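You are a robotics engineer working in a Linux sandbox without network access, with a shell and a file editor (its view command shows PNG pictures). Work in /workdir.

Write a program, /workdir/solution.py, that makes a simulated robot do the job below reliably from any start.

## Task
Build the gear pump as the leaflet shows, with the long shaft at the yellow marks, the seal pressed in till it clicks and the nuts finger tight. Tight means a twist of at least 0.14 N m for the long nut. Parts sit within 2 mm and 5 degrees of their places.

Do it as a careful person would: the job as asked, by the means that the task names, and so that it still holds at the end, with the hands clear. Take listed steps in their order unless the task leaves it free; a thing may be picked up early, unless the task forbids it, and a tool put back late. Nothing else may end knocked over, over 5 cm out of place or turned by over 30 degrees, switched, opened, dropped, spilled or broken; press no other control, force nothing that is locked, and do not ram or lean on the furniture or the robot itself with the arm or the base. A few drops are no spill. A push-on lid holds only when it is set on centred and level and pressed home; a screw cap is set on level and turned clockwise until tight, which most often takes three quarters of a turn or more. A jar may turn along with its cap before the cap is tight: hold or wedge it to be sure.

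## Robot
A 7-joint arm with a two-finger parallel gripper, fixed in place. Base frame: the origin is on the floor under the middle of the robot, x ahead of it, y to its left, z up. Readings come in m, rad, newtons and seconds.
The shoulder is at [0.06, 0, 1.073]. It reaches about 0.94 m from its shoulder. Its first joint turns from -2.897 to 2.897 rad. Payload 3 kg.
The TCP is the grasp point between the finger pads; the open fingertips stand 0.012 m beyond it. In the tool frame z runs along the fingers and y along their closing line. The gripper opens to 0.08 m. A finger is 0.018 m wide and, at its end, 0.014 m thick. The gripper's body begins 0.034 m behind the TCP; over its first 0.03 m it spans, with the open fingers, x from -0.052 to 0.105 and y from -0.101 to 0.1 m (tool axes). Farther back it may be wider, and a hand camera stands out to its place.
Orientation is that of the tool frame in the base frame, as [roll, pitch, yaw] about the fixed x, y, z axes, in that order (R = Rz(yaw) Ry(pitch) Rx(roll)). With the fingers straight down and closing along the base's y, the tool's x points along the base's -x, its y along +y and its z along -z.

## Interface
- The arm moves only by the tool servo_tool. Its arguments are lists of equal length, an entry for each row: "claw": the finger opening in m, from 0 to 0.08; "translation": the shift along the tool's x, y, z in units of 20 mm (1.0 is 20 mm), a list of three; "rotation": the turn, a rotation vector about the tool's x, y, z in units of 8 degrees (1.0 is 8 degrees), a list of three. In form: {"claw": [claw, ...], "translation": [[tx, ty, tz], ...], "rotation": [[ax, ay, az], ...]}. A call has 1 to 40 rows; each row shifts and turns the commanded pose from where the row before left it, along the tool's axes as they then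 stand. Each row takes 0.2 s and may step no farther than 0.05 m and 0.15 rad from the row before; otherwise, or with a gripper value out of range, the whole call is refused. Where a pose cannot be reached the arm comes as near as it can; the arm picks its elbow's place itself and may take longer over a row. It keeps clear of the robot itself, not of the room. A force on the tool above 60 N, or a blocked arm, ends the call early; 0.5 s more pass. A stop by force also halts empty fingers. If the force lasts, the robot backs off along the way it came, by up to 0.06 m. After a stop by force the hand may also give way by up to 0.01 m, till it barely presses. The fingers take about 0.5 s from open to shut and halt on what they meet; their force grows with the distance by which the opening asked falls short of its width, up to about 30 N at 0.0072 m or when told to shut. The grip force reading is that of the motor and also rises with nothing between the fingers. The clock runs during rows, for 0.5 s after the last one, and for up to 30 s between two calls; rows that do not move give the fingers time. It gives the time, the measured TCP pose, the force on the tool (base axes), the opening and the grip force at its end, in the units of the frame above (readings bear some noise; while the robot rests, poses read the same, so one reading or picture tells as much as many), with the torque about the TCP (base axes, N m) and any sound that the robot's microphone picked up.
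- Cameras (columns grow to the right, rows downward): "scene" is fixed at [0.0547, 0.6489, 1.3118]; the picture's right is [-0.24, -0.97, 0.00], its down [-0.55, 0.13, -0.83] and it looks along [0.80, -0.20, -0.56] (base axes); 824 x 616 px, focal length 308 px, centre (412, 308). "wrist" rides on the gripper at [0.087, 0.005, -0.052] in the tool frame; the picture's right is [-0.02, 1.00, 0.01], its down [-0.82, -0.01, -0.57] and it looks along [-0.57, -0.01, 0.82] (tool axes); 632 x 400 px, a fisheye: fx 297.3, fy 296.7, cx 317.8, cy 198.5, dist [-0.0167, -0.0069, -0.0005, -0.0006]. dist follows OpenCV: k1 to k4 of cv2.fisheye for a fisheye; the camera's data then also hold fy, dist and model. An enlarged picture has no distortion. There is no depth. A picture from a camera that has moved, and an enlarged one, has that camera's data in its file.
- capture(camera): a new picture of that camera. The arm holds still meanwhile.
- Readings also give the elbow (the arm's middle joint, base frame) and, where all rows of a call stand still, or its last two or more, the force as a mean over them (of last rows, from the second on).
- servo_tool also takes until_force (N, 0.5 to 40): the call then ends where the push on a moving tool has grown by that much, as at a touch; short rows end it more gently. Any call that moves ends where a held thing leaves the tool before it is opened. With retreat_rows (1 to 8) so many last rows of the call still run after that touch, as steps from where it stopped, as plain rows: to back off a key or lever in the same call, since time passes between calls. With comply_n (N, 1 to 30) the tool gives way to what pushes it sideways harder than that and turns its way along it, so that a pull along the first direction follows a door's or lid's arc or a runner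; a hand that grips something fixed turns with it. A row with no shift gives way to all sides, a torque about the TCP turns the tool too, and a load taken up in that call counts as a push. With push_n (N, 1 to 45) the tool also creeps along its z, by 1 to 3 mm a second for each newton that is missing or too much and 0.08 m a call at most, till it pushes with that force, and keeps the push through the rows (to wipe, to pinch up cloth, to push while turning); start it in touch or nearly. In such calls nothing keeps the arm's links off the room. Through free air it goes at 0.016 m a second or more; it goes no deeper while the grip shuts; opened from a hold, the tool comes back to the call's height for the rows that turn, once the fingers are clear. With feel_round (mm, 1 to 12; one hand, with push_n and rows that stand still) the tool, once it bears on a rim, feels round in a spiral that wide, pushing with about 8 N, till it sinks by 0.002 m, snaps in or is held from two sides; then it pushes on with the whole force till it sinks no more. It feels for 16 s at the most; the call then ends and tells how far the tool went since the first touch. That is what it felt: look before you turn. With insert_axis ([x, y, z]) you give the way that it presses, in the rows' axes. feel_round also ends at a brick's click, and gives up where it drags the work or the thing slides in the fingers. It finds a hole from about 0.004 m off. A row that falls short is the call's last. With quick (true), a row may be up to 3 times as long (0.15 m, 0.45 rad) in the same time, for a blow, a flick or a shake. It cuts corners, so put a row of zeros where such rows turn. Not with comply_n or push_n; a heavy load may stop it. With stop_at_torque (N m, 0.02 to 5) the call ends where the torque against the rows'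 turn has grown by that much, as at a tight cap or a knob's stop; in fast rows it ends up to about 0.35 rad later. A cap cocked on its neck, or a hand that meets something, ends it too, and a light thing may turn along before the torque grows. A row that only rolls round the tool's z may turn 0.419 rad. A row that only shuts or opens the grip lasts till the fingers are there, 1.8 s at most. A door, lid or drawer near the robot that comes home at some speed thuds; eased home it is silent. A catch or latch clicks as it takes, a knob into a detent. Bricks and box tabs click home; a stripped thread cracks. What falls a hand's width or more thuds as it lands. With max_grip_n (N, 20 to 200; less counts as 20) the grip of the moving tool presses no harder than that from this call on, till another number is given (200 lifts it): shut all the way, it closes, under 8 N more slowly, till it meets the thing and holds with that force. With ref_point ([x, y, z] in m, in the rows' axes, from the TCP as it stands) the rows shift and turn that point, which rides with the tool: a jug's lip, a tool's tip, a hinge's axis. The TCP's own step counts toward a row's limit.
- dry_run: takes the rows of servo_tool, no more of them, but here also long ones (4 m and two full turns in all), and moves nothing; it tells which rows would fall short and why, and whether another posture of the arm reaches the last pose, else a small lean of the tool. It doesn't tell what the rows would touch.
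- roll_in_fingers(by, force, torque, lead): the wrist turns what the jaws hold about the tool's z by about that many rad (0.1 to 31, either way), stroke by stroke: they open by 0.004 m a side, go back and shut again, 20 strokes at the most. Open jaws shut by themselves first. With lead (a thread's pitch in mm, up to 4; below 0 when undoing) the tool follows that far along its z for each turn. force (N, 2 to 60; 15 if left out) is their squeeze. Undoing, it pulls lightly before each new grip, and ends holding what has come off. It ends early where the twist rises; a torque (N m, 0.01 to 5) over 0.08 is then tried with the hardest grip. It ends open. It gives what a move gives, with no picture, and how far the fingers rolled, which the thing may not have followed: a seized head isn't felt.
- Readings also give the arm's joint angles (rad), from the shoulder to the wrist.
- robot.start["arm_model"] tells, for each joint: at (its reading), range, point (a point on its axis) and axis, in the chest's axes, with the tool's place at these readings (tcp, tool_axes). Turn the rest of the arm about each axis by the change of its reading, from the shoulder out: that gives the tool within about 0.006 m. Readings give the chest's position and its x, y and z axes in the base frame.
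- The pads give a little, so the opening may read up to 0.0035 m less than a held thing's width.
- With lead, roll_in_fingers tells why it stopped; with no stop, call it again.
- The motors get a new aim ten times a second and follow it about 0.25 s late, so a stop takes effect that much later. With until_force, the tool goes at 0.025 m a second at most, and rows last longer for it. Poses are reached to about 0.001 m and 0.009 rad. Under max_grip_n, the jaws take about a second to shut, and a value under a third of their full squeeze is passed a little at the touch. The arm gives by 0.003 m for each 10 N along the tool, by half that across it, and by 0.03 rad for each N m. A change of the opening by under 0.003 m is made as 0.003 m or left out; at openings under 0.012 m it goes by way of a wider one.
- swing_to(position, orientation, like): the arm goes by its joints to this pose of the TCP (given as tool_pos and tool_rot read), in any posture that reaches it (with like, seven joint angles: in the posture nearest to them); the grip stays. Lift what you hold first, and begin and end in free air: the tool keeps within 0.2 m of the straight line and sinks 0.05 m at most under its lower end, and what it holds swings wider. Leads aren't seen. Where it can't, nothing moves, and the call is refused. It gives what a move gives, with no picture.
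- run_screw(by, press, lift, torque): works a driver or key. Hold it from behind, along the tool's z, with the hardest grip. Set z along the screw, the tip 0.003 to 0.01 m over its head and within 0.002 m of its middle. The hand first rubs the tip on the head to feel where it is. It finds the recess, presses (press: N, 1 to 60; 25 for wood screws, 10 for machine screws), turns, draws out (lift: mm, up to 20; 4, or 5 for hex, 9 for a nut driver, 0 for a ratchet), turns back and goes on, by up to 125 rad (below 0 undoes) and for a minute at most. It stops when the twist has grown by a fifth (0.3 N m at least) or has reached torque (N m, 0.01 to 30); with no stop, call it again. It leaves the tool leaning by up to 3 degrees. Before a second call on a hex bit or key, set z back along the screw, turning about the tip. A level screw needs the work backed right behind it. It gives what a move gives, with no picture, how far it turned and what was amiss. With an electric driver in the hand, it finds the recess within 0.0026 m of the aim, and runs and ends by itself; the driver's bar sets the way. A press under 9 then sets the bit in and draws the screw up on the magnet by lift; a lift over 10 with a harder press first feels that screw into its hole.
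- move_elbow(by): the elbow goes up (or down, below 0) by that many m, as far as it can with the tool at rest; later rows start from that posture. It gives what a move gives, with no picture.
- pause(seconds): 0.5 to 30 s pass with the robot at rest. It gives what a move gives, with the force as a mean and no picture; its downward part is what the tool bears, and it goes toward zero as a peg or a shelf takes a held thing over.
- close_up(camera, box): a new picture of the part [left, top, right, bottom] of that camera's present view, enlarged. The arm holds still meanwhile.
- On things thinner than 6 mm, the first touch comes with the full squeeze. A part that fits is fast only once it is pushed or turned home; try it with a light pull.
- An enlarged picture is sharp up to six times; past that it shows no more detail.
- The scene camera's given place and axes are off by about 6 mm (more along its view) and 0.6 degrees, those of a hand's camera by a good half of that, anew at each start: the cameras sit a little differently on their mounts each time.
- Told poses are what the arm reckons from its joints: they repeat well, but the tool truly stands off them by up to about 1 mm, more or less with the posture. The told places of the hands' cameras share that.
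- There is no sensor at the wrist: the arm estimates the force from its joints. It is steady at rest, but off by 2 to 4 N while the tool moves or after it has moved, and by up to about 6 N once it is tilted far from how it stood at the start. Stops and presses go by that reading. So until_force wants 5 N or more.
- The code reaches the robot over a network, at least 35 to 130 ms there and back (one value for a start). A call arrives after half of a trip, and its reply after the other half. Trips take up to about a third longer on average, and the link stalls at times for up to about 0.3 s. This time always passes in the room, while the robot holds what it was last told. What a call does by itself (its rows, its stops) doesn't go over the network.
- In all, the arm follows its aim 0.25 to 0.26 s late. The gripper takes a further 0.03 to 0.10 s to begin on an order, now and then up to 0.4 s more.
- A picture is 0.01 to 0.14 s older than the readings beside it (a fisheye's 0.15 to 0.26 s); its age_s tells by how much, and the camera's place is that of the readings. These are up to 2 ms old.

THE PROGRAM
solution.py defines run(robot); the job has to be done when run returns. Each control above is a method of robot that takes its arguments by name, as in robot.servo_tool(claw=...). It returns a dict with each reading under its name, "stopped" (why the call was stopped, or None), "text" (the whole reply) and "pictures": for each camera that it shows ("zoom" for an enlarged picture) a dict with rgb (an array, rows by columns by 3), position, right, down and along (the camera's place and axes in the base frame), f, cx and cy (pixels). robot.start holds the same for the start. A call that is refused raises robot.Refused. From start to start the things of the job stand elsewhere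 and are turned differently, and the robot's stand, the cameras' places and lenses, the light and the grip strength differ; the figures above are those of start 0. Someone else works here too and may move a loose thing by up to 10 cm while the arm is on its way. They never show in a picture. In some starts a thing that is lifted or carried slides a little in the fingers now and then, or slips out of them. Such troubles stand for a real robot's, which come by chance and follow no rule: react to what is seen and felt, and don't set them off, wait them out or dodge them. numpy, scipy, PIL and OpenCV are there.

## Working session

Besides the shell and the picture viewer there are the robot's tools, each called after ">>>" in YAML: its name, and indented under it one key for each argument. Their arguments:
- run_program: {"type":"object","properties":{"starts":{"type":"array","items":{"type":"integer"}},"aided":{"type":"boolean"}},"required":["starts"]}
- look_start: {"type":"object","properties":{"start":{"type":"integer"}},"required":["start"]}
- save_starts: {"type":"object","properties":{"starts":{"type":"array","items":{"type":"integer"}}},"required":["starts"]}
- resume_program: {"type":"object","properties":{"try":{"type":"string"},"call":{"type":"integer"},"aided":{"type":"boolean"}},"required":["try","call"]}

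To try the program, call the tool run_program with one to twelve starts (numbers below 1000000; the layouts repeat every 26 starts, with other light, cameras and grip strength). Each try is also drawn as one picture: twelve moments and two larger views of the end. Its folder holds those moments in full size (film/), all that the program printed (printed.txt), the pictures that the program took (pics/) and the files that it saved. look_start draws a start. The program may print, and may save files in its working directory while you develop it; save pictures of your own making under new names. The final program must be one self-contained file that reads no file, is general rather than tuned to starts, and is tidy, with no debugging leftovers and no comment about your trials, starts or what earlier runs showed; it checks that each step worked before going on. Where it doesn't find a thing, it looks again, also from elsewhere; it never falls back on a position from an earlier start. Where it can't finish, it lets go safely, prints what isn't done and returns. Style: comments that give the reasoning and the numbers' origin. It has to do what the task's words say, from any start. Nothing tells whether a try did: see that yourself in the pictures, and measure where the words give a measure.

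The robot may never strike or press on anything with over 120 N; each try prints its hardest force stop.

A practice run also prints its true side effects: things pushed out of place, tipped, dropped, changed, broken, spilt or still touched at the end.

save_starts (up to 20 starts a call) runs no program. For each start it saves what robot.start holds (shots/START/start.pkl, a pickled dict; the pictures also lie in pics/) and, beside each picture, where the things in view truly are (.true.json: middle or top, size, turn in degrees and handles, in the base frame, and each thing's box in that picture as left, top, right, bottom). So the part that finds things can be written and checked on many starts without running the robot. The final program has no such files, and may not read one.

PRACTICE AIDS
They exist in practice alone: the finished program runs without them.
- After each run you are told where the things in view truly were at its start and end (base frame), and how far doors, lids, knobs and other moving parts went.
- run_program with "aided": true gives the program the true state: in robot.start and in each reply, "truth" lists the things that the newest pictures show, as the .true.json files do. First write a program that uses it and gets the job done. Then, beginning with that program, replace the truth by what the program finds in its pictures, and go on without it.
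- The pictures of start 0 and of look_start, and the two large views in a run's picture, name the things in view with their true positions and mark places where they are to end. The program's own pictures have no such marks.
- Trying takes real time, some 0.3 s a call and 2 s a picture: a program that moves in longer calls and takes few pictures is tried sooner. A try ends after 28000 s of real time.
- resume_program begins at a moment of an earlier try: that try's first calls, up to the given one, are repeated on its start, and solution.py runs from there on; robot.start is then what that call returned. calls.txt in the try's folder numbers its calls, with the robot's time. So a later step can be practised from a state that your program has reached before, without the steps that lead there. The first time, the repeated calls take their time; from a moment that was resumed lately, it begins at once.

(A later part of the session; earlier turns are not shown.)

```bash
cd /workdir && ls && ls runs | tail -20 && ls runs/025_start*/ | head -30 && wc -l src/* dev/*
```

```text
dev
old
pics
runs
shots
solution.py
src
start0
tmp
018_start0
019_start0
020_start0
021_start0
022_start0
023_start0
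024_start140
024_start144
025_start130
025_start133
025_start134
025_start140
025_start142
025_start143
025_start144
025_start146
025_start149
025_start150
025_start152
025_start154
runs/025_start130/:
calls.txt
film
film.png
log.txt
pics
printed.txt
solution.py

runs/025_start133/:
calls.txt
film
film.png
log.txt
pics
printed.txt
solution.py

runs/025_start134/:
calls.txt
film
film.png
log.txt
pics
printed.txt
solution.py

runs/025_start140/:
calls.txt
film
  104 src/10_geometry.py
  198 src/20_shapes.py
  231 src/30_vision.py
  189 src/40_arm.py
  154 src/50_bench.py
  132 src/70_scout.py
   73 dev/base.py
   28 dev/collect.py
  179 dev/core.py
   14 dev/data.py
    6 dev/data2.py
   20 dev/det.py
   64 dev/exp.py
    7 dev/hook0.py
   20 dev/lib.py
    2 dev/mk.sh
   15 dev/mont.py
    2 dev/py
    2 dev/show.sh
   42 dev/vis0.py
 1482 total
```

```bash
cd /workdir && cat src/10_geometry.py src/20_shapes.py
```

```text
import itertools
from dataclasses import dataclass, replace

import cv2
import numpy as np
from numpy.linalg import norm
from scipy.optimize import least_squares
from scipy.spatial.transform import Rotation

# ------------------------------------------------------------------ geometry

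X, Y, Z = np.eye(3)


def rot(vector):
    return cv2.Rodrigues(np.asarray(vector, float))[0]


def rotvec(R):
    return Rotation.from_matrix(R).as_rotvec()


def unit(v):
    return v / np.maximum(norm(v, axis=-1, keepdims=True), 1e-12)


def heading(v):
    return np.arctan2(v[1], v[0])


def angle(a, b):
    return np.arctan2(norm(np.cross(a, b)), a @ b)


def wrap(a, period=2 * np.pi):
    return (a + period / 2) % period - period / 2


def aligning(a, b):
    """The shortest turn that takes direction a to direction b."""
    return rot(unit(np.cross(a, b)) * angle(a, b))


def down(yaw, pitch=0.0, roll=0.0):
    """Tool axes: fingers down, the camera's side toward yaw, then leant about the tool's y and x."""
    return rot(Z * yaw) @ rot(X * np.pi) @ rot(Y * pitch) @ rot(X * roll)


def grid(*axes):
    return np.stack(np.meshgrid(*axes, indexing="ij"), -1).reshape(-1, len(axes)).astype(float)


def span(low, high, step):
    return np.linspace(low, high, int(np.ceil((high - low) / step)) + 1)


class Pose:
    """A rigid placement; `pose @ points` and `pose @ pose` apply it, `pose + shift` moves it."""

    def __init__(self, p=(0, 0, 0), R=np.eye(3)):
        self.p, self.R = np.array(p, float), np.array(R, float)

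    def __matmul__(self, other):
        if isinstance(other, Pose):
            return Pose(self @ other.p, self.R @ other.R)
        return self.p + np.asarray(other, float) @ self.R.T

    def __add__(self, shift):
        return Pose(self.p + shift, self.R)

    @property
    def axis(self):
        return self.R[:, 2]

    def inv(self):
        return Pose(-self.p @ self.R, self.R.T)

    def turned(self, vector):
        """Turned about its own axes."""
        return Pose(self.p, self.R @ rot(vector))

    def nudged(self, x):
        """Moved in its own axes by x[:3] mm and x[3:6] mrad (units of like effect, for fitting)."""
        return self @ Pose(x[:3], rot(np.asarray(x[3:6]) / 1000))

    def twist(self):
        return np.r_[self.p, rotvec(self.R) * 1000]


@dataclass
class Box:
    pose: Pose
    half: np.ndarray

    def hides(self, eye, points):
        start = self.pose.inv() @ eye
        rays = self.pose.inv() @ points - start
        crossings = (np.array([-self.half, self.half]) - start)[:, None] / np.where(rays == 0, 1e-9, rays)
        return crossings.min(0).max(1).clip(0) < crossings.max(0).min(1).clip(None, 1)


def box(frame, low, high):
    low, high = np.array(low, float), np.array(high, float)
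    return Box(frame @ Pose((low + high) / 2), abs(high - low) / 2)

# ------------------------------------------------------------------ the kit
# Dimensions were measured on rectified close-ups of the kit at its largest size. A kit is scaled as
# a whole, and the scale is measured on the jig. A part's frame has its origin in the part's middle.
#
# An outline is an array with a row for each sample of an edge: its point, its tangent, two normals
# that both must face the camera for it to show, and, for the flank of a cylinder, a signed radius
# (the point is then on the axis).

STUDS = [(u, v) for v in (19, -19) for u in (-42, 42)]
BORES = [(-13.5, 0), (13.5, 0)]  # the first is the one that both yellow marks point at
DOWEL_HOLES = [(0, 21.5), (0, -21.5)]
STUD_TOP, MAT, TABLE = 62.5, -42.0, -50.0  # heights over the rear cover's face
MARKS = np.array([[(-26.2, -54.1), (-0.8, -54.1), (-13.5, -34.8)], [(-75.1, -16.2), (-75.1, 16.2), (-54.8, 0)]])
MARK_HEIGHT = -25.7


def edge(points, tangents, first=Z, second=None, radius=0.0):
    columns = np.broadcast_arrays(points, tangents, first, first if second is None else second)
    return np.c_[np.hstack(columns), np.full(len(points), radius)]


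def spokes(n, phase=0.5):
    a = (np.arange(n) + phase) * 2 * np.pi / n
    return np.c_[np.cos(a), np.sin(a), np.zeros(n)]


def circle(centre, r, n=24):
    return edge(centre + spokes(n) * r, np.cross(Z, spokes(n)))


def hole(centre, r, chamfer, n=24):
    out = spokes(n, 0)
    throat = edge(centre + out * r - Z * chamfer, np.cross(Z, out), Z, unit(Z - out))
    return np.r_[circle(centre, r + chamfer, n), throat]


def rod_end(z, r, chamfer, n=24):
    out = spokes(2 * n, 0.25)
    shoulder = out * r + Z * (z - chamfer), np.cross(Z, out)
    return np.r_[circle(Z * z, r - chamfer, n), edge(*shoulder, unit(Z + out))[::2], edge(*shoulder, out)[1::2]]


def flanks(r, low, high, n, free_end=0):
    """A cylinder's silhouette; for a shaft, free_end tells on which side of its gear it stands out."""
    return np.vstack([edge(np.linspace(low, high, n)[:, None] * Z, Z, Z * free_end, radius=side * r) for side in (1, -1)])


def polygon(corners, z, n, margin=0.2, lean=0.0):
    """The straight sides of a level polygon; lean turns the face that they bound outward."""
    corners = np.c_[np.asarray(corners)[:, :2], np.full(len(corners), z)]
    sides = []
    for a, b in zip(corners, np.roll(corners, -1, 0)):
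        out = unit(np.cross(b - a, Z))
        out *= np.sign(out @ (a - corners.mean(0)))
        points = a + np.linspace(margin, 1 - margin, n)[:, None] * (b - a)
        sides.append(edge(points, unit(b - a), Z * np.cos(lean) + out * np.sin(lean)))
    return np.vstack(sides)


def rectangle(u, v):
    return np.array([(u, v), (-u, v), (-u, -v), (u, -v)])


def both_ends(*outlines):
    top = np.vstack(outlines)
    return np.r_[top, top * np.r_[np.tile([1, 1, -1], 4), 1]]


def ring_outline(height, outer, outer_chamfer, inner, inner_chamfer):
    ends = both_ends(rod_end(height / 2, outer, outer_chamfer, 32), hole(Z * height / 2, inner, inner_chamfer, 32))
    return np.r_[ends, flanks(outer, -height / 3, height / 3, int(height / 2))]


def nut_outline():
    corner = spokes(6, 0)
    ribs = [edge(corner * 7.5 + Z * z, Z, corner) for z in span(-5, 5, 2)]
    ends = both_ends(hole(Z * 7, 4.3, 0.65), polygon(corner * 7.0, 7, 5),
                     polygon(corner * 7.5, 6.55, 3, lean=np.pi / 4), polygon(corner * 7.5, 6.55, 4, lean=np.pi / 2))
    return np.vstack([ends] + ribs)


def slab_outline(height, *holes):
    z = height / 2
    holes = [hole(np.r_[at, z], r, 0.8, 16 if r < 10 else 32) for places, r in ((STUDS, 4.5),) + holes for at in places]
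    return np.vstack(holes + [polygon(rectangle(51.45, 28.5), z, 14),
                              polygon(rectangle(52, 29), 0.6 - z, 8, lean=np.pi / 2)])


def housing_outline():
    rims = [hole(np.r_[at, 10], 16.4, 0.8, 40) for at in BORES]
    eight = [rim[rim[:, 0] * np.sign(at[0]) > 2] for rim, at in zip(rims, BORES)]
    return np.vstack([slab_outline(20, (DOWEL_HOLES, 4.2))] + eight)


def cover_outline():
    label = polygon(rectangle(12, 5.5) + (18, 0), 11, 5)
    return np.r_[slab_outline(22, (BORES[:1], 10.9)), label]


def gear_outline(height):
    foot, face = -height / 2, 36.7 - height / 2
    flank = np.array([(9.6, 1.5, face), (11.8, 1.72, face), (13.2, 1.65, face), (14.4, 1.2, face), (15.6, 0.55, face)])
    half = edge((flank[1:] + flank[:-1]) / 2, unit(np.diff(flank, axis=0)))
    tooth = np.r_[half, half * np.r_[np.tile([1, -1, 1], 4), 1]]
    teeth = [edge(tooth[:, :3] @ R.T, tooth[:, 3:6] @ R.T) for R in (rot(Z * k * np.pi / 5) for k in range(10))]
    tips = [edge(spokes(10, 0) * 15.8 + Z * (face - depth), Z, unit(spokes(10, 0) - 0.5 * Z)) for depth in (3, 8, 12, 17)]
    shafts = [both_ends(rod_end(-foot, 6, 1.2, 32)), flanks(6, face + 3, -foot - 3, 10, 1), flanks(6, foot + 2, foot + 10, 4, -1)]
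    return np.vstack(teeth + tips + shafts)


def jig_outline():
    parts = [circle(np.r_[at, 0], 9.9, 48) for at in BORES] + [circle(np.r_[at, 0], 4.85) for at in DOWEL_HOLES]
    parts += [circle(np.r_[at, STUD_TOP], 3.0) for at in STUDS]
    parts += [polygon(spokes(6, 0)[:, :2] * 5.5 + at, -24.65, 3) for at in rectangle(69, 49)]  # bolt heads
    return np.vstack(parts + [polygon(mark, MARK_HEIGHT, 12) for mark in MARKS])


def scaled(outline, scale):
    return outline * np.r_[[scale] * 3, [1] * 9, scale]


@dataclass(eq=False)
class Kind:
    name: str
    size: np.ndarray
    grip: float  # its width between the fingers
    bite: float  # how much of its height, from the top, the fingers cover
    lean: float  # how far the hand may be pitched against its axis while fitting it
    period: float  # the turn about its axis after which it is the same again; 0 if it is round
    two_way: bool  # whether either end may be up
    outline: np.ndarray

    @property
    def height(self):
        return self.size[2]

    @property
    def slab(self):
        return self.size[0] > 1.5 * self.size[1]

    @property
    def blur(self):
        """How far off a template may lie and still be matched."""
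        return max(0.8, self.size[0] / 35)

    @property
    def sketch(self):
        return self.outline[::len(self.outline) // 260 * 2 + 1]

    @property
    def solids(self):
        """Its bulk as blocks or cylinders: the height of each one's middle, and its size."""
        if "gear" not in self.name:
            return [(0, self.size)]
        scale = self.grip / 12
        return [(0, np.r_[self.grip, self.grip, self.height]), (26.7 * scale - self.height / 2, np.r_[32, 32, 20] * scale)]

    def orientations(self, lying):
        """The ways in which it may rest, in turns fine enough for a template."""
        if lying:
            whole, step = np.pi if self.two_way else 2 * np.pi, 4 * self.blur / self.size.max()
            return [rot(Z * yaw) @ rot(X * np.pi / 2) for yaw in span(0, whole, step)[1:]]
        return [rot(Z * yaw) for yaw in span(0, self.period, 4 * self.blur / self.size[0])[bool(self.period):]]

    def at_scale(self, scale):
        return replace(self, size=np.array(self.size) * scale, grip=self.grip * scale, bite=self.bite * scale,
                       outline=scaled(self.outline, scale))


KINDS = [
    Kind("bush", (18, 18, 13.5), 18, 6.5, 0.35, 0, True, ring_outline(13.5, 9, 0.75, 6.2, 0.7)),
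    Kind("dowel", (8, 8, 48), 8, 15, 0.5, 0, True, np.r_[both_ends(rod_end(24, 4, 1)), flanks(4, -21, 21, 16)]),
    Kind("side plate", (104, 58, 4), 58, 6, 0, np.pi, True, slab_outline(4, (DOWEL_HOLES, 4.2), (BORES, 6.3))),
    Kind("housing", (104, 58, 20), 58, 16, 0, np.pi, True, housing_outline()),
    Kind("drive gear", (32, 32, 76), 12, 15, 0.35, np.pi / 5, False, gear_outline(76)),
    Kind("idler gear", (32, 32, 53.6), 12, 12, 0.35, np.pi / 5, False, gear_outline(53.6)),
    Kind("cover", (104, 58, 22), 58, 17, 0, 2 * np.pi, False, cover_outline()),
    Kind("seal", (21.5, 21.5, 10), 21.5, 6, 0.35, 0, True, ring_outline(10, 10.75, 1.0, 6.3, 0.65)),
    Kind("washer", (18, 18, 4), 18, 5, 0.2, 0, True, ring_outline(4, 9, 0.35, 4.4, 0.55)),
    Kind("nut", (15, 15, 14), 13, 12, 0, np.pi / 3, True, nut_outline()),
]

# The leaflet's steps: the part, its place on the jig, and the height of its middle when it is home and
# when it first meets what guides it there. The nuts go on crosswise.
STEPS = [(name, place, home, entry) for name, places, home, entry in (
    ("bush", BORES, -7.5, 7),
    ("dowel", DOWEL_HOLES, 10, 24),
    ("side plate", [(0, 0)], 2, 64.5),
    ("housing", [(0, 0)], 14, 72.5),
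    ("drive gear", BORES[:1], 25.3, 45.5),
    ("idler gear", BORES[1:], 13.8, 34),
    ("side plate", [(0, 0)], 25.8, 65.5),
    ("cover", [(0, 0)], 38.8, 74.5),
    ("seal", BORES[:1], 47, 68.5),
    ("washer", STUDS, 51.5, 64.5),
    ("nut", [STUDS[i] for i in (0, 3, 1, 2)], 60.6, 69.5),
) for place in places]
```

```bash
cd /workdir && cat src/30_vision.py src/40_arm.py
```

```text
# ------------------------------------------------------------------ vision

DIRECTIONS = 8  # edge directions told apart, 22.5 degrees each


def camera_pose(picture):
    u, _, vt = np.linalg.svd(np.c_[picture["right"], picture["down"], picture["along"]])
    return Pose(np.array(picture["position"]) * 1000, u @ vt)


def showing(outline, eye):
    """The points and tangents of an outline that show from eye, given in the outline's frame."""
    points, tangents, radius = outline[:, :3], outline[:, 3:6], outline[:, 12:]
    sight = unit(eye - points)
    across = np.cross(tangents, sight)
    # A face within 12 degrees of edge-on is too narrow for its two edges to be told apart.
    facing = np.minimum((outline[:, 6:9] * sight).sum(1), (outline[:, 9:12] * sight).sum(1))
    shows = np.where(radius[:, 0] == 0, facing > 0.2, (norm(across, axis=1) > 0.2) & (facing > -0.5))
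    return (points + unit(across) * radius)[shows], tangents[shows]


class View:
    """An enlarged picture: these have no distortion, so a pinhole describes them."""

    def __init__(self, picture, correction):
        self.rgb = picture["rgb"]
        self.blockers = []  # boxes that hide what lies in or behind them
        self.told = camera_pose(picture)
        self.pose = self.told.nudged(correction)
        self.f = picture["f"]
        self.centre = np.array([picture["cx"], picture["cy"]]) - 0.5
        self.size = np.array(self.rgb.shape[1::-1])
        self.smooth = cv2.GaussianBlur(self.rgb.astype(np.float32), (0, 0), 0.8)
        self.pyramid = []

    def project(self, points):
        q = (points - self.pose.p) @ self.pose.R
        return self.centre + self.f * q[..., :2] / np.maximum(q[..., 2:], 1)

    def rays(self, pixels):
        return np.c_[(pixels - self.centre) / self.f, np.ones(len(pixels))] @ self.pose.R.T

    def on_level(self, pixels, z):
        rays = self.rays(pixels)
        return self.pose.p + rays * (z - self.pose.p[2]) / np.minimum(rays[:, 2:], -0.05)

    def inside(self, pixels, margin=4):
        return ((pixels > margin) & (pixels < self.size - 1 - margin)).all(-1)

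    def sees(self, points):
        seen = self.inside(self.project(points))
        for blocker in self.blockers:
            seen &= ~blocker.hides(self.pose.p, points)
        return seen

    def colours(self, pixels):
        at = pixels.astype(np.float32).reshape(-1, pixels.shape[-2], 2)
        found = cv2.remap(self.smooth, at, None, cv2.INTER_CUBIC, borderMode=cv2.BORDER_REPLICATE)
        return found.reshape(pixels.shape[:-1] + (3,))

    def edge_map(self, level):
        """For each direction, how surely (0 to 255) such an edge runs within about 2**level pixels."""
        if not self.pyramid:
            gx, gy = (cv2.Sobel(self.smooth, -1, dx, 1 - dx, scale=0.25) for dx in (1, 0))
            xx, xy, yy = (cv2.transform(a * b, np.full((1, 3), 1 / 3)) for a, b in ((gx, gx), (gx, gy), (gy, gy)))
            faint = 16 + 6 * np.median((xx + yy)[::4, ::4])  # most pixels are blank, so their median is the grain
            layers = []
            for a in np.arange(DIRECTIONS) * 2 * np.pi / DIRECTIONS:
                match = (np.cos(a) * (yy - xx) - 2 * np.sin(a) * xy).clip(0) / (xx + yy + faint)
                layers.append((255 * match ** 2).astype(np.uint8))
            for _ in range(7):
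                self.pyramid.append(np.array([cv2.GaussianBlur(m, (3, 3), 0) for m in layers]))
                layers = [cv2.dilate(m, np.ones((3, 3)))[::2, ::2] for m in layers]
        return self.pyramid[level]

    def agreement(self, pixels, directions, tolerance):
        """The share of an outline (last axis) that lies within about tolerance pixels of a like edge."""
        level = int(np.clip(np.round(np.log2(max(tolerance, 1))), 0, 6))
        edges = self.edge_map(level)
        at = (pixels / 2 ** level + 0.5).astype(np.int32).clip(0, np.array(edges.shape[:0:-1]) - 1)
        return (edges[directions, at[..., 1], at[..., 0]] * self.inside(pixels)).mean(-1) / 255

    def trace(self, pose, points, tangents):
        """Where the points of a placed outline fall, and which way its edges run there."""
        pixels = self.project(pose @ points)
        return pixels, unit(self.project(pose @ (points + tangents * 0.05)) - pixels)

    def nearest_edges(self, pixels, normals, reach):
        """How far along each normal the nearest edge lies, in pixels; NaN where there is none."""
        steps = np.arange(-reach - 1.5, reach + 1.6, 0.5)
        profile = self.colours(pixels[:, None] + normals[:, None] * steps[:, None])
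        slope = np.sqrt(((profile[:, 2:] - profile[:, :-2]) ** 2).mean(2))
        before, here, after = slope[:, :-2], slope[:, 1:-1], slope[:, 2:]
        peaks = (here >= before) & (here > after) & (here > 2) & self.inside(pixels)[:, None]
        offsets = steps[2:-2] + 0.25 * (before - after) / np.minimum(before - 2 * here + after, -1e-6)
        best = np.arange(len(pixels)), (peaks * np.sqrt(here) * np.exp(-(steps[2:-2] / reach) ** 2)).argmax(1)
        return np.where(peaks[best], offsets[best], np.nan)


def direction_bins(along):
    return np.round(np.arctan2(along[:, 1], along[:, 0]) / np.pi * DIRECTIONS).astype(int) % DIRECTIONS


def visible(views, pose, outline):
    """For each view that shows some of the outline: the view, those points, their tangents and their share."""
    for view in views:
        points, tangents = showing(outline, pose.inv() @ view.pose.p)
        seen = view.sees(pose @ points)
        if seen.sum() > 5:
            yield view, points[seen], tangents[seen], seen.mean()


def match(views, pose, outline):
    """How well (0 to 1) the outline fits at this pose; a view with less than a third of it counts for less."""
    total = 0.0
    for view, points, tangents, share in visible(views, pose, outline):
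        pixels, along = view.trace(pose, points, tangents)
        tolerance = 0.15 * view.f / norm(pose.p - view.pose.p)  # the outlines are true to about 0.15 mm
        total += view.agreement(pixels, direction_bins(along), tolerance) * min(1, 3 * share)
    return total / len(views)


def search(views, pose, outline, spread, samples):
    """The best pose in a cloud that shrinks round its best members (the cross-entropy method)."""
    random = np.random.default_rng(0)
    cloud = random.normal(size=(samples, 6)) * spread
    centre = np.zeros(6)
    for _ in range(12):
        turns = Rotation.from_rotvec(cloud[:, 3:] / 1000).as_matrix()
        score, blur = -0.002 * ((cloud / spread) ** 2).sum(1), 0
        for view, points, tangents, _ in visible(views, pose.nudged(centre), outline):
            some = random.permutation(len(points))[:120]
            along = view.trace(pose.nudged(centre), points[some], tangents[some])[1]
            pixels = view.project(pose @ (points[some] @ turns.transpose(0, 2, 1) + cloud[:, None, :3]))
            scatter = pixels[:50].std(0).mean()
            score += view.agreement(pixels, direction_bins(along), scatter / 4) / len(views)
            blur = max(blur, scatter)
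        best = cloud[np.argsort(-score)[:max(20, samples // 40)]]
        centre = best[0]
        if blur < 1.5:
            break
        steps = random.normal(size=(samples, len(best))) @ (best - best.mean(0)) / np.sqrt(len(best))
        cloud = best[random.integers(len(best) // 2, size=samples)] + 0.7 * steps
        cloud[0] = centre
    return pose.nudged(centre)


def polish(views, pose, outline, prior, spread):
    """Gauss-Newton on the distances to the nearest edges, with Cauchy weights against stray ones."""
    for reach in (3, 3, 2, 2, 1.5, 1.5):
        rows, errors = [np.diag(1 / spread)], [-(prior.inv() @ pose).twist() / spread]
        for view, points, tangents, _ in visible(views, pose, outline):
            pixels, along = view.trace(pose, points, tangents)
            normals = along[:, ::-1] * (1, -1)
            offsets = view.nearest_edges(pixels, normals, reach)
            slopes = [((view.project(pose.nudged(d * 0.01) @ points) - pixels) * normals).sum(1) for d in np.eye(6)]
            found = np.isfinite(offsets)
            weights = 1 / np.hypot(1, offsets[found] * 3 / reach)
            rows.append(np.array(slopes).T[found] * 100 * weights[:, None])
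            errors.append(offsets[found] * weights)
        pose = pose.nudged(np.linalg.lstsq(np.vstack(rows), np.concatenate(errors), rcond=None)[0])
    return pose


def fit(views, guess, outline, spread, samples=1200):
    """The outline's pose and its match; spread is the guess's uncertainty, in mm and mrad in its own axes."""
    spread = np.array(spread, float)
    pose = polish(views, search(views, guess, outline, spread, samples), outline, guess, spread)
    return pose, match(views, pose, outline)



def yellow_patches(rgb, least_area):
    """Contours of the bright yellow patches that lie on a dark ground, as the jig's marks do."""
    r, g, b = cv2.split(cv2.GaussianBlur(rgb.astype(np.float32), (0, 0), 0.8))
    yellowness = (np.minimum(r, 1.2 * g) - b) / (r + g + b + 60)  # a ratio, so that dim light does no harm
    for level in (0.2, 0.12, 0.28):  # for neutral, bluish and yellowish light
        for contour in cv2.findContours((yellowness > level).astype(np.uint8), cv2.RETR_LIST, cv2.CHAIN_APPROX_NONE)[0]:
            if least_area < cv2.contourArea(contour) < 100 * least_area:
                inner = cv2.drawContours(np.zeros(r.shape, np.uint8), [contour], 0, 1, -1)
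                rim = cv2.dilate(inner, np.ones((9, 9))) > cv2.dilate(inner, np.ones((3, 3)))
                if np.median(g[rim]) < 0.6 * np.median(g[inner > 0]):
                    yield contour[:, 0].astype(np.float32)


def jig_guesses(view, scale):
    """Level poses of the jig that explain a pair of yellow triangles; their spacing gives the distance."""
    marks, triangles = MARKS * scale, []
    for patch in yellow_patches(view.rgb, 150):
        area, corners = cv2.minEnclosingTriangle(patch[:, None])
        if cv2.contourArea(patch) > 0.8 * area:
            triangles.append(view.on_level(corners[:, 0], view.pose.p[2] - 1) - view.pose.p)
    between = marks[1].mean(0) - marks[0].mean(0)
    for first, second in itertools.permutations(triangles, 2):
        seen = second.mean(0) - first.mean(0)
        depth, R = norm(between) / norm(seen), rot(Z * (heading(seen) - heading(between)))
        jig = Pose(view.pose.p + first.mean(0) * depth - R @ np.r_[marks[0].mean(0), MARK_HEIGHT * scale], R)
        corners = jig.inv() @ (view.pose.p + np.r_[first, second] * depth)
        if norm(corners[:, None, :2] - marks.reshape(-1, 2), axis=2).min(1).max() < 4:
            yield jig


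def sightings(view, kind, orientations, z):
    """Scores and rough poses of likely parts with their middles near height z.

    Within a cell of about 45 mm the perspective hardly changes, so one template is slid over each cell.
    """
    pixel = (view.pose.p[2] - z) / -view.pose.axis[2] / view.f
    level = int(np.clip(np.round(np.log2(kind.blur / pixel)), 1, 5))
    shrink = 2 ** level
    cell, reach = int(45 / pixel / shrink), int(norm(kind.size) / pixel / shrink)
    edges = view.edge_map(level).astype(np.int16)
    edges -= edges.sum(0, dtype=np.int16) // (2 * DIRECTIONS)  # print and clutter have edges every way
    edges = np.pad(edges, [(0, 0)] + [(reach, reach + cell)] * 2)
    windows = np.lib.stride_tricks.sliding_window_view(edges, (cell, cell), (1, 2))
    for corner in grid(*(range(0, n // shrink, cell) for n in view.size)).astype(int):
        low, high = corner + reach // 2, corner + cell + 3 * reach // 2
        if (edges[:, low[1]:high[1], low[0]:high[0]] > 80).sum() < 2 * reach:
            continue
        centre, best = view.on_level((corner + cell // 2)[None] * shrink, z)[0], (0, None)
        for R in orientations:
            pose = Pose(centre, R)
            pixels, along = view.trace(pose, *showing(kind.sketch, pose.inv() @ view.pose.p))
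            at = (np.round(pixels / shrink).astype(int) + reach - cell // 2).clip(0, np.array(windows.shape[2:0:-1]) - 1)
            scores = windows[direction_bins(along), at[:, 1], at[:, 0]].sum(0, dtype=np.int32) / (255 * len(at) + 1)
            if scores.max() > best[0]:
                found = corner + np.unravel_index(scores.argmax(), scores.shape)[::-1]
                best = scores.max(), Pose(view.on_level(found[None] * shrink, z)[0], R)
        if best[0] > 0.12:
            yield best

# ------------------------------------------------------------------ the arm


class Trouble(Exception):
    """The job cannot go on; the message says what was seen or felt."""


class Setback(Trouble):
    """An attempt did not work, but another one may."""


def surface(low, high, step):
    points = grid(*(span(a, b, step) for a, b in zip(low, high)))
    return points[((points == low) | (points == high)).any(1)]


# The hand in the tool's frame, measured on pictures of it: the body in three widening layers, the cable
# block, the camera, its bracket and the wrist.
HAND = np.vstack([surface(low, high, step) for low, high, step in (
    ((-18, -102, -33), (18, 102, -33), 6), ((-20, -102, -48), (20, 102, -48), 7), ((-25, -102, -62), (25, 102, -62), 8),
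    ((-54, -17, -80), (-29, 17, -43), 7), ((71, -10, -85), (112, 20, -45), 8), ((30, -17, -72), (72, 20, -72), 8),
    ((-48, -48, -220), (48, 48, -95), 32))])
FINGER = np.r_[surface((-9, 0, -6), (9, 13.5, 12), 4.5), grid((-10, -5, 0, 5, 10), (17.5,), (-11,)),
               grid((-10, -5, 0, 5, 10), (21,), (-16,)), surface((-11, 0, -21), (11, 25, -21), 5.5)]


def hand_points(opening):
    finger = FINGER + Y * opening / 2
    return np.r_[HAND, finger, finger * (1, -1, 1)]


class Arm:
    """The robot's controls in millimetres and whole poses."""

    def __init__(self, robot, start):
        self.robot, self.sounds = robot, ""
        self.note(start)
        self.aim, self.claw = self.pose, min(80.0, self.width)
        self.lens = start["pictures"]["wrist"]
        self.mount = self.pose.inv() @ camera_pose(self.lens)
        self.correction = np.zeros(6)  # of the hand camera's told place, found by calibration
        model, chest = start["arm_model"], np.array(start["chest position"])
        self.home, self.limits, self.axes = (np.array(model[key]) for key in ("at", "range", "axis"))
        self.pivots = (np.array(model["point"]) + chest) * 1000
        self.tool_at_home = Pose((np.array(model["tcp"]) + chest) * 1000, np.array(model["tool_axes"]).T)
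        self.shoulder = self.pivots[0]

    def note(self, reply):
        self.reply = reply
        self.pose = Pose(np.array(reply["tool_pos"]) * 1000, Rotation.from_euler("xyz", reply["tool_rot"]).as_matrix())
        self.joints = np.array(reply["joint angles"])
        self.width = reply["grip_width"] * 1000
        self.force, self.moment = np.array(reply["contact_force"]), np.array(reply["moment"])
        self.sounds += "".join(line for line in reply.get("text", "").splitlines() if line.startswith("heard"))

    def kinematics(self, joints):
        """The tool's pose, the Jacobian (lengths in units of 300 mm, to weigh like angles) and the joints' places."""
        link, axes, pivots = Pose(), [], []
        for axis, pivot, turn in zip(self.axes, self.pivots, joints - self.home):
            axes.append(link.R @ axis)
            pivots.append(link @ pivot)
            R = link.R @ rot(axis * turn)
            link = Pose(pivots[-1] - R @ pivot, R)
        tool = link @ self.tool_at_home
        return tool, np.c_[np.cross(axes, tool.p - pivots) / 300, axes].T, pivots

    def posture(self, pose):
        """Joint angles that reach the pose with the elbow upright, or None."""
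        bearing = heading(pose.p - self.shoulder)
        middle = self.limits[6].mean()
        roll = wrap(bearing + np.pi / 2 - heading(pose.R[:, 1]) - middle) + middle
        joints, free = np.array([bearing, 0.5, 0, 1.7, 0, 0.9, roll]), [0, 1, 3, 4, 5, 6]
        for _ in range(20):
            tool, jacobian, _ = self.kinematics(joints)
            error = np.r_[(pose.p - tool.p) / 300, rotvec(pose.R @ tool.R.T)]
            if norm(error) < 1e-3:
                # The elbow is straight at 0.47 rad; near there the arm cannot follow small moves.
                within = (joints > self.limits[:, 0] + 0.1) & (joints < self.limits[:, 1] - 0.1)
                return joints if within.all() and joints[3] > 0.62 else None
            slopes = jacobian[:, free]
            step = np.linalg.solve(slopes.T @ slopes + 1e-4 * np.eye(6), slopes.T @ error)
            joints[free] += step / max(1, abs(step).max() / 0.4)
        return None

    def forearm(self, joints):
        """Points under the wrist and the forearm, which are up to 65 mm in radius."""
        pivots = self.kinematics(joints)[2]
        line = np.linspace(pivots[5], pivots[3], 12)[:8]
        return (line[:, None] + 65 * unit(grid((-1, 0, 1), (-1, 0, 1), (-0.7,)))).reshape(-1, 3)

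    def swing(self, pose, joints):
        """By the joints, for long ways through free air: unlike rows, this keeps the elbow from drifting."""
        angles = Rotation.from_matrix(pose.R).as_euler("xyz")
        self.note(self.robot.swing_to(position=(pose.p / 1000).tolist(), orientation=angles.tolist(), like=joints.tolist()))
        self.aim = self.pose if self.reply["stopped"] else pose
        return self.reply["stopped"]

    def follow(self, poses, claws=None, **options):
        """One row for each pose; returns why the call stopped early, or None."""
        claws = [self.claw] * len(poses) if claws is None else claws
        steps = [before.inv() @ after for before, after in zip([self.aim] + poses, poses)]
        self.note(self.robot.servo_tool(claw=[claw / 1000 for claw in claws],
                                        translation=[(step.p / 20).round(7).tolist() for step in steps],
                                        rotation=[(rotvec(step.R) / np.radians(8)).round(7).tolist() for step in steps],
                                        **options))
        # Rows add to the commanded pose, which a stop resets to the measured one.
        self.aim, self.claw = self.pose if self.reply["stopped"] else poses[-1], claws[-1]
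        return self.reply["stopped"]

    def move(self, pose, step=20.0, claw=None, rest=0, **options):
        """In a straight line by rows of step mm, then still for rest rows."""
        self.claw = self.claw if claw is None else float(min(claw, 80))
        shift, spin = pose.p - self.aim.p, rotvec(self.aim.R.T @ pose.R)
        n = int(np.clip(np.ceil(max(norm(shift) / step, norm(spin) / 0.12)), 1, 40 - rest))
        poses = [self.aim.turned(spin * i / n) + shift * i / n for i in range(1, n)]
        return self.follow(poses + [pose] * (1 + rest), **options)

    def press(self, goal, limit, step=3.0):
        """Down the vertical through goal till there, or till limit newtons sink it no more; returns the way left.

        Under load the arm gives as if it turned about its shoulder, 0.7 mm for each newton at full reach,
        which would cock whatever it pushes. So the aim leads by that turn, and what error is left is trimmed.
        """
        hinge = np.cross(Z, goal.p - self.shoulder)
        shift, spin, idle, stalls = np.zeros(3), np.zeros(3), self.force[2], 0
        left = self.pose.p[2] - goal.p[2]
        for _ in range(int(left / step) + 40):
            load = self.force[2] - idle
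            if left < 0.4 or stalls == 3:
                break
            line = goal + Z * left
            error, twist = line.p - self.pose.p, rotvec(line.R @ self.pose.R.T)
            # The joints stick within 0.3 mm and 4 mrad; trimming that would only make them hunt.
            shift = (shift + 0.6 * (error - error.clip(-0.15, 0.15))).clip(-2.5, 2.5)
            spin = (spin + 0.5 * (twist - twist.clip(-0.004, 0.004))).clip(-0.015, 0.015)
            lag = self.pose.p[2] - self.aim.p[2]
            more = np.clip(0.5 * (limit - load), -step, min(step, left + 0.5))
            lead = 0.85 * (lag + more) if load > 4 else 0.0
            sag = rot(hinge * lead / (hinge @ hinge))
            aim = Pose(self.shoulder + sag @ (line.p - self.shoulder) + shift, rot(spin) @ sag @ line.R)
            stopped = self.move(aim + Z * (lead - lag - more), step=3, rest=1)
            was, left = left, self.pose.p[2] - goal.p[2]
            stalls = stalls + 1 if self.force[2] - idle > limit - 3 and was - left < 0.2 else 0
            if stopped:
                break
        self.move(goal + Z * max(left, 0), step=5, rest=1)
        return left

    def jaws(self, opening):
        self.move(self.aim, claw=opening, rest=2)

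    def rest(self):
        """The arm creeps for about a second after a move, and a picture is up to 0.26 s old."""
        self.note(self.robot.pause(seconds=0.8))

    @property
    def camera(self):
        return self.pose @ self.mount.nudged(self.correction)

    def facing(self, point, R, distance):
        """The pose with the tool's axes R from which the hand camera looks straight at the point."""
        return Pose(point - R @ (self.mount @ (Z * distance)), R)

    def bend(self, off):
        """How many pixels from the middle the fisheye draws a ray that is off rad from its axis."""
        return self.lens["f"] * off * (1 + sum(k * off ** (2 * i + 2) for i, k in enumerate(self.lens["dist"])))

    def sight(self, pixel):
        """The direction in which a pixel of the hand camera looks."""
        offset, angles = pixel - (self.lens["cx"], self.lens["cy"]), span(0, 1.4, 0.02)
        off = np.interp(norm(offset), self.bend(angles), angles)
        return self.camera.R @ np.r_[unit(offset) * np.sin(off), np.cos(off)]

    def zoom(self, point, radius):
        """An enlarged picture from the hand camera of what lies within radius of the point."""
        lens, ray = self.lens, self.camera.inv() @ point
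        size = np.array(lens["rgb"].shape[1::-1])
        half = np.clip(lens["f"] * np.arctan(radius / norm(ray)), size[0] / 12, size[1] / 2)  # sharp up to 6 times
        centre = ((lens["cx"], lens["cy"]) + self.bend(angle(ray, Z)) * unit(ray[:2])).clip(half, size - half)
        reply = self.robot.close_up(camera="wrist", box=np.r_[centre - half, centre + half].astype(int).tolist())
        view = View(reply["pictures"]["zoom"], self.correction)
        self.pose = view.told @ self.mount.inv()  # so that the picture and the pose are of one moment
        gap = self.width / 2 + 1
        for side in (1, -1):
            view.blockers += [box(self.pose, (-9, side * gap, -6), (9, side * (gap + 13), 12)),
                              box(self.pose, (-10, side * (gap + 2), -34), (10, side * (gap + 23), -6))]
        view.blockers.append(box(self.pose, (-17, -101, -90), (17, 101, -34)))
        return view
```

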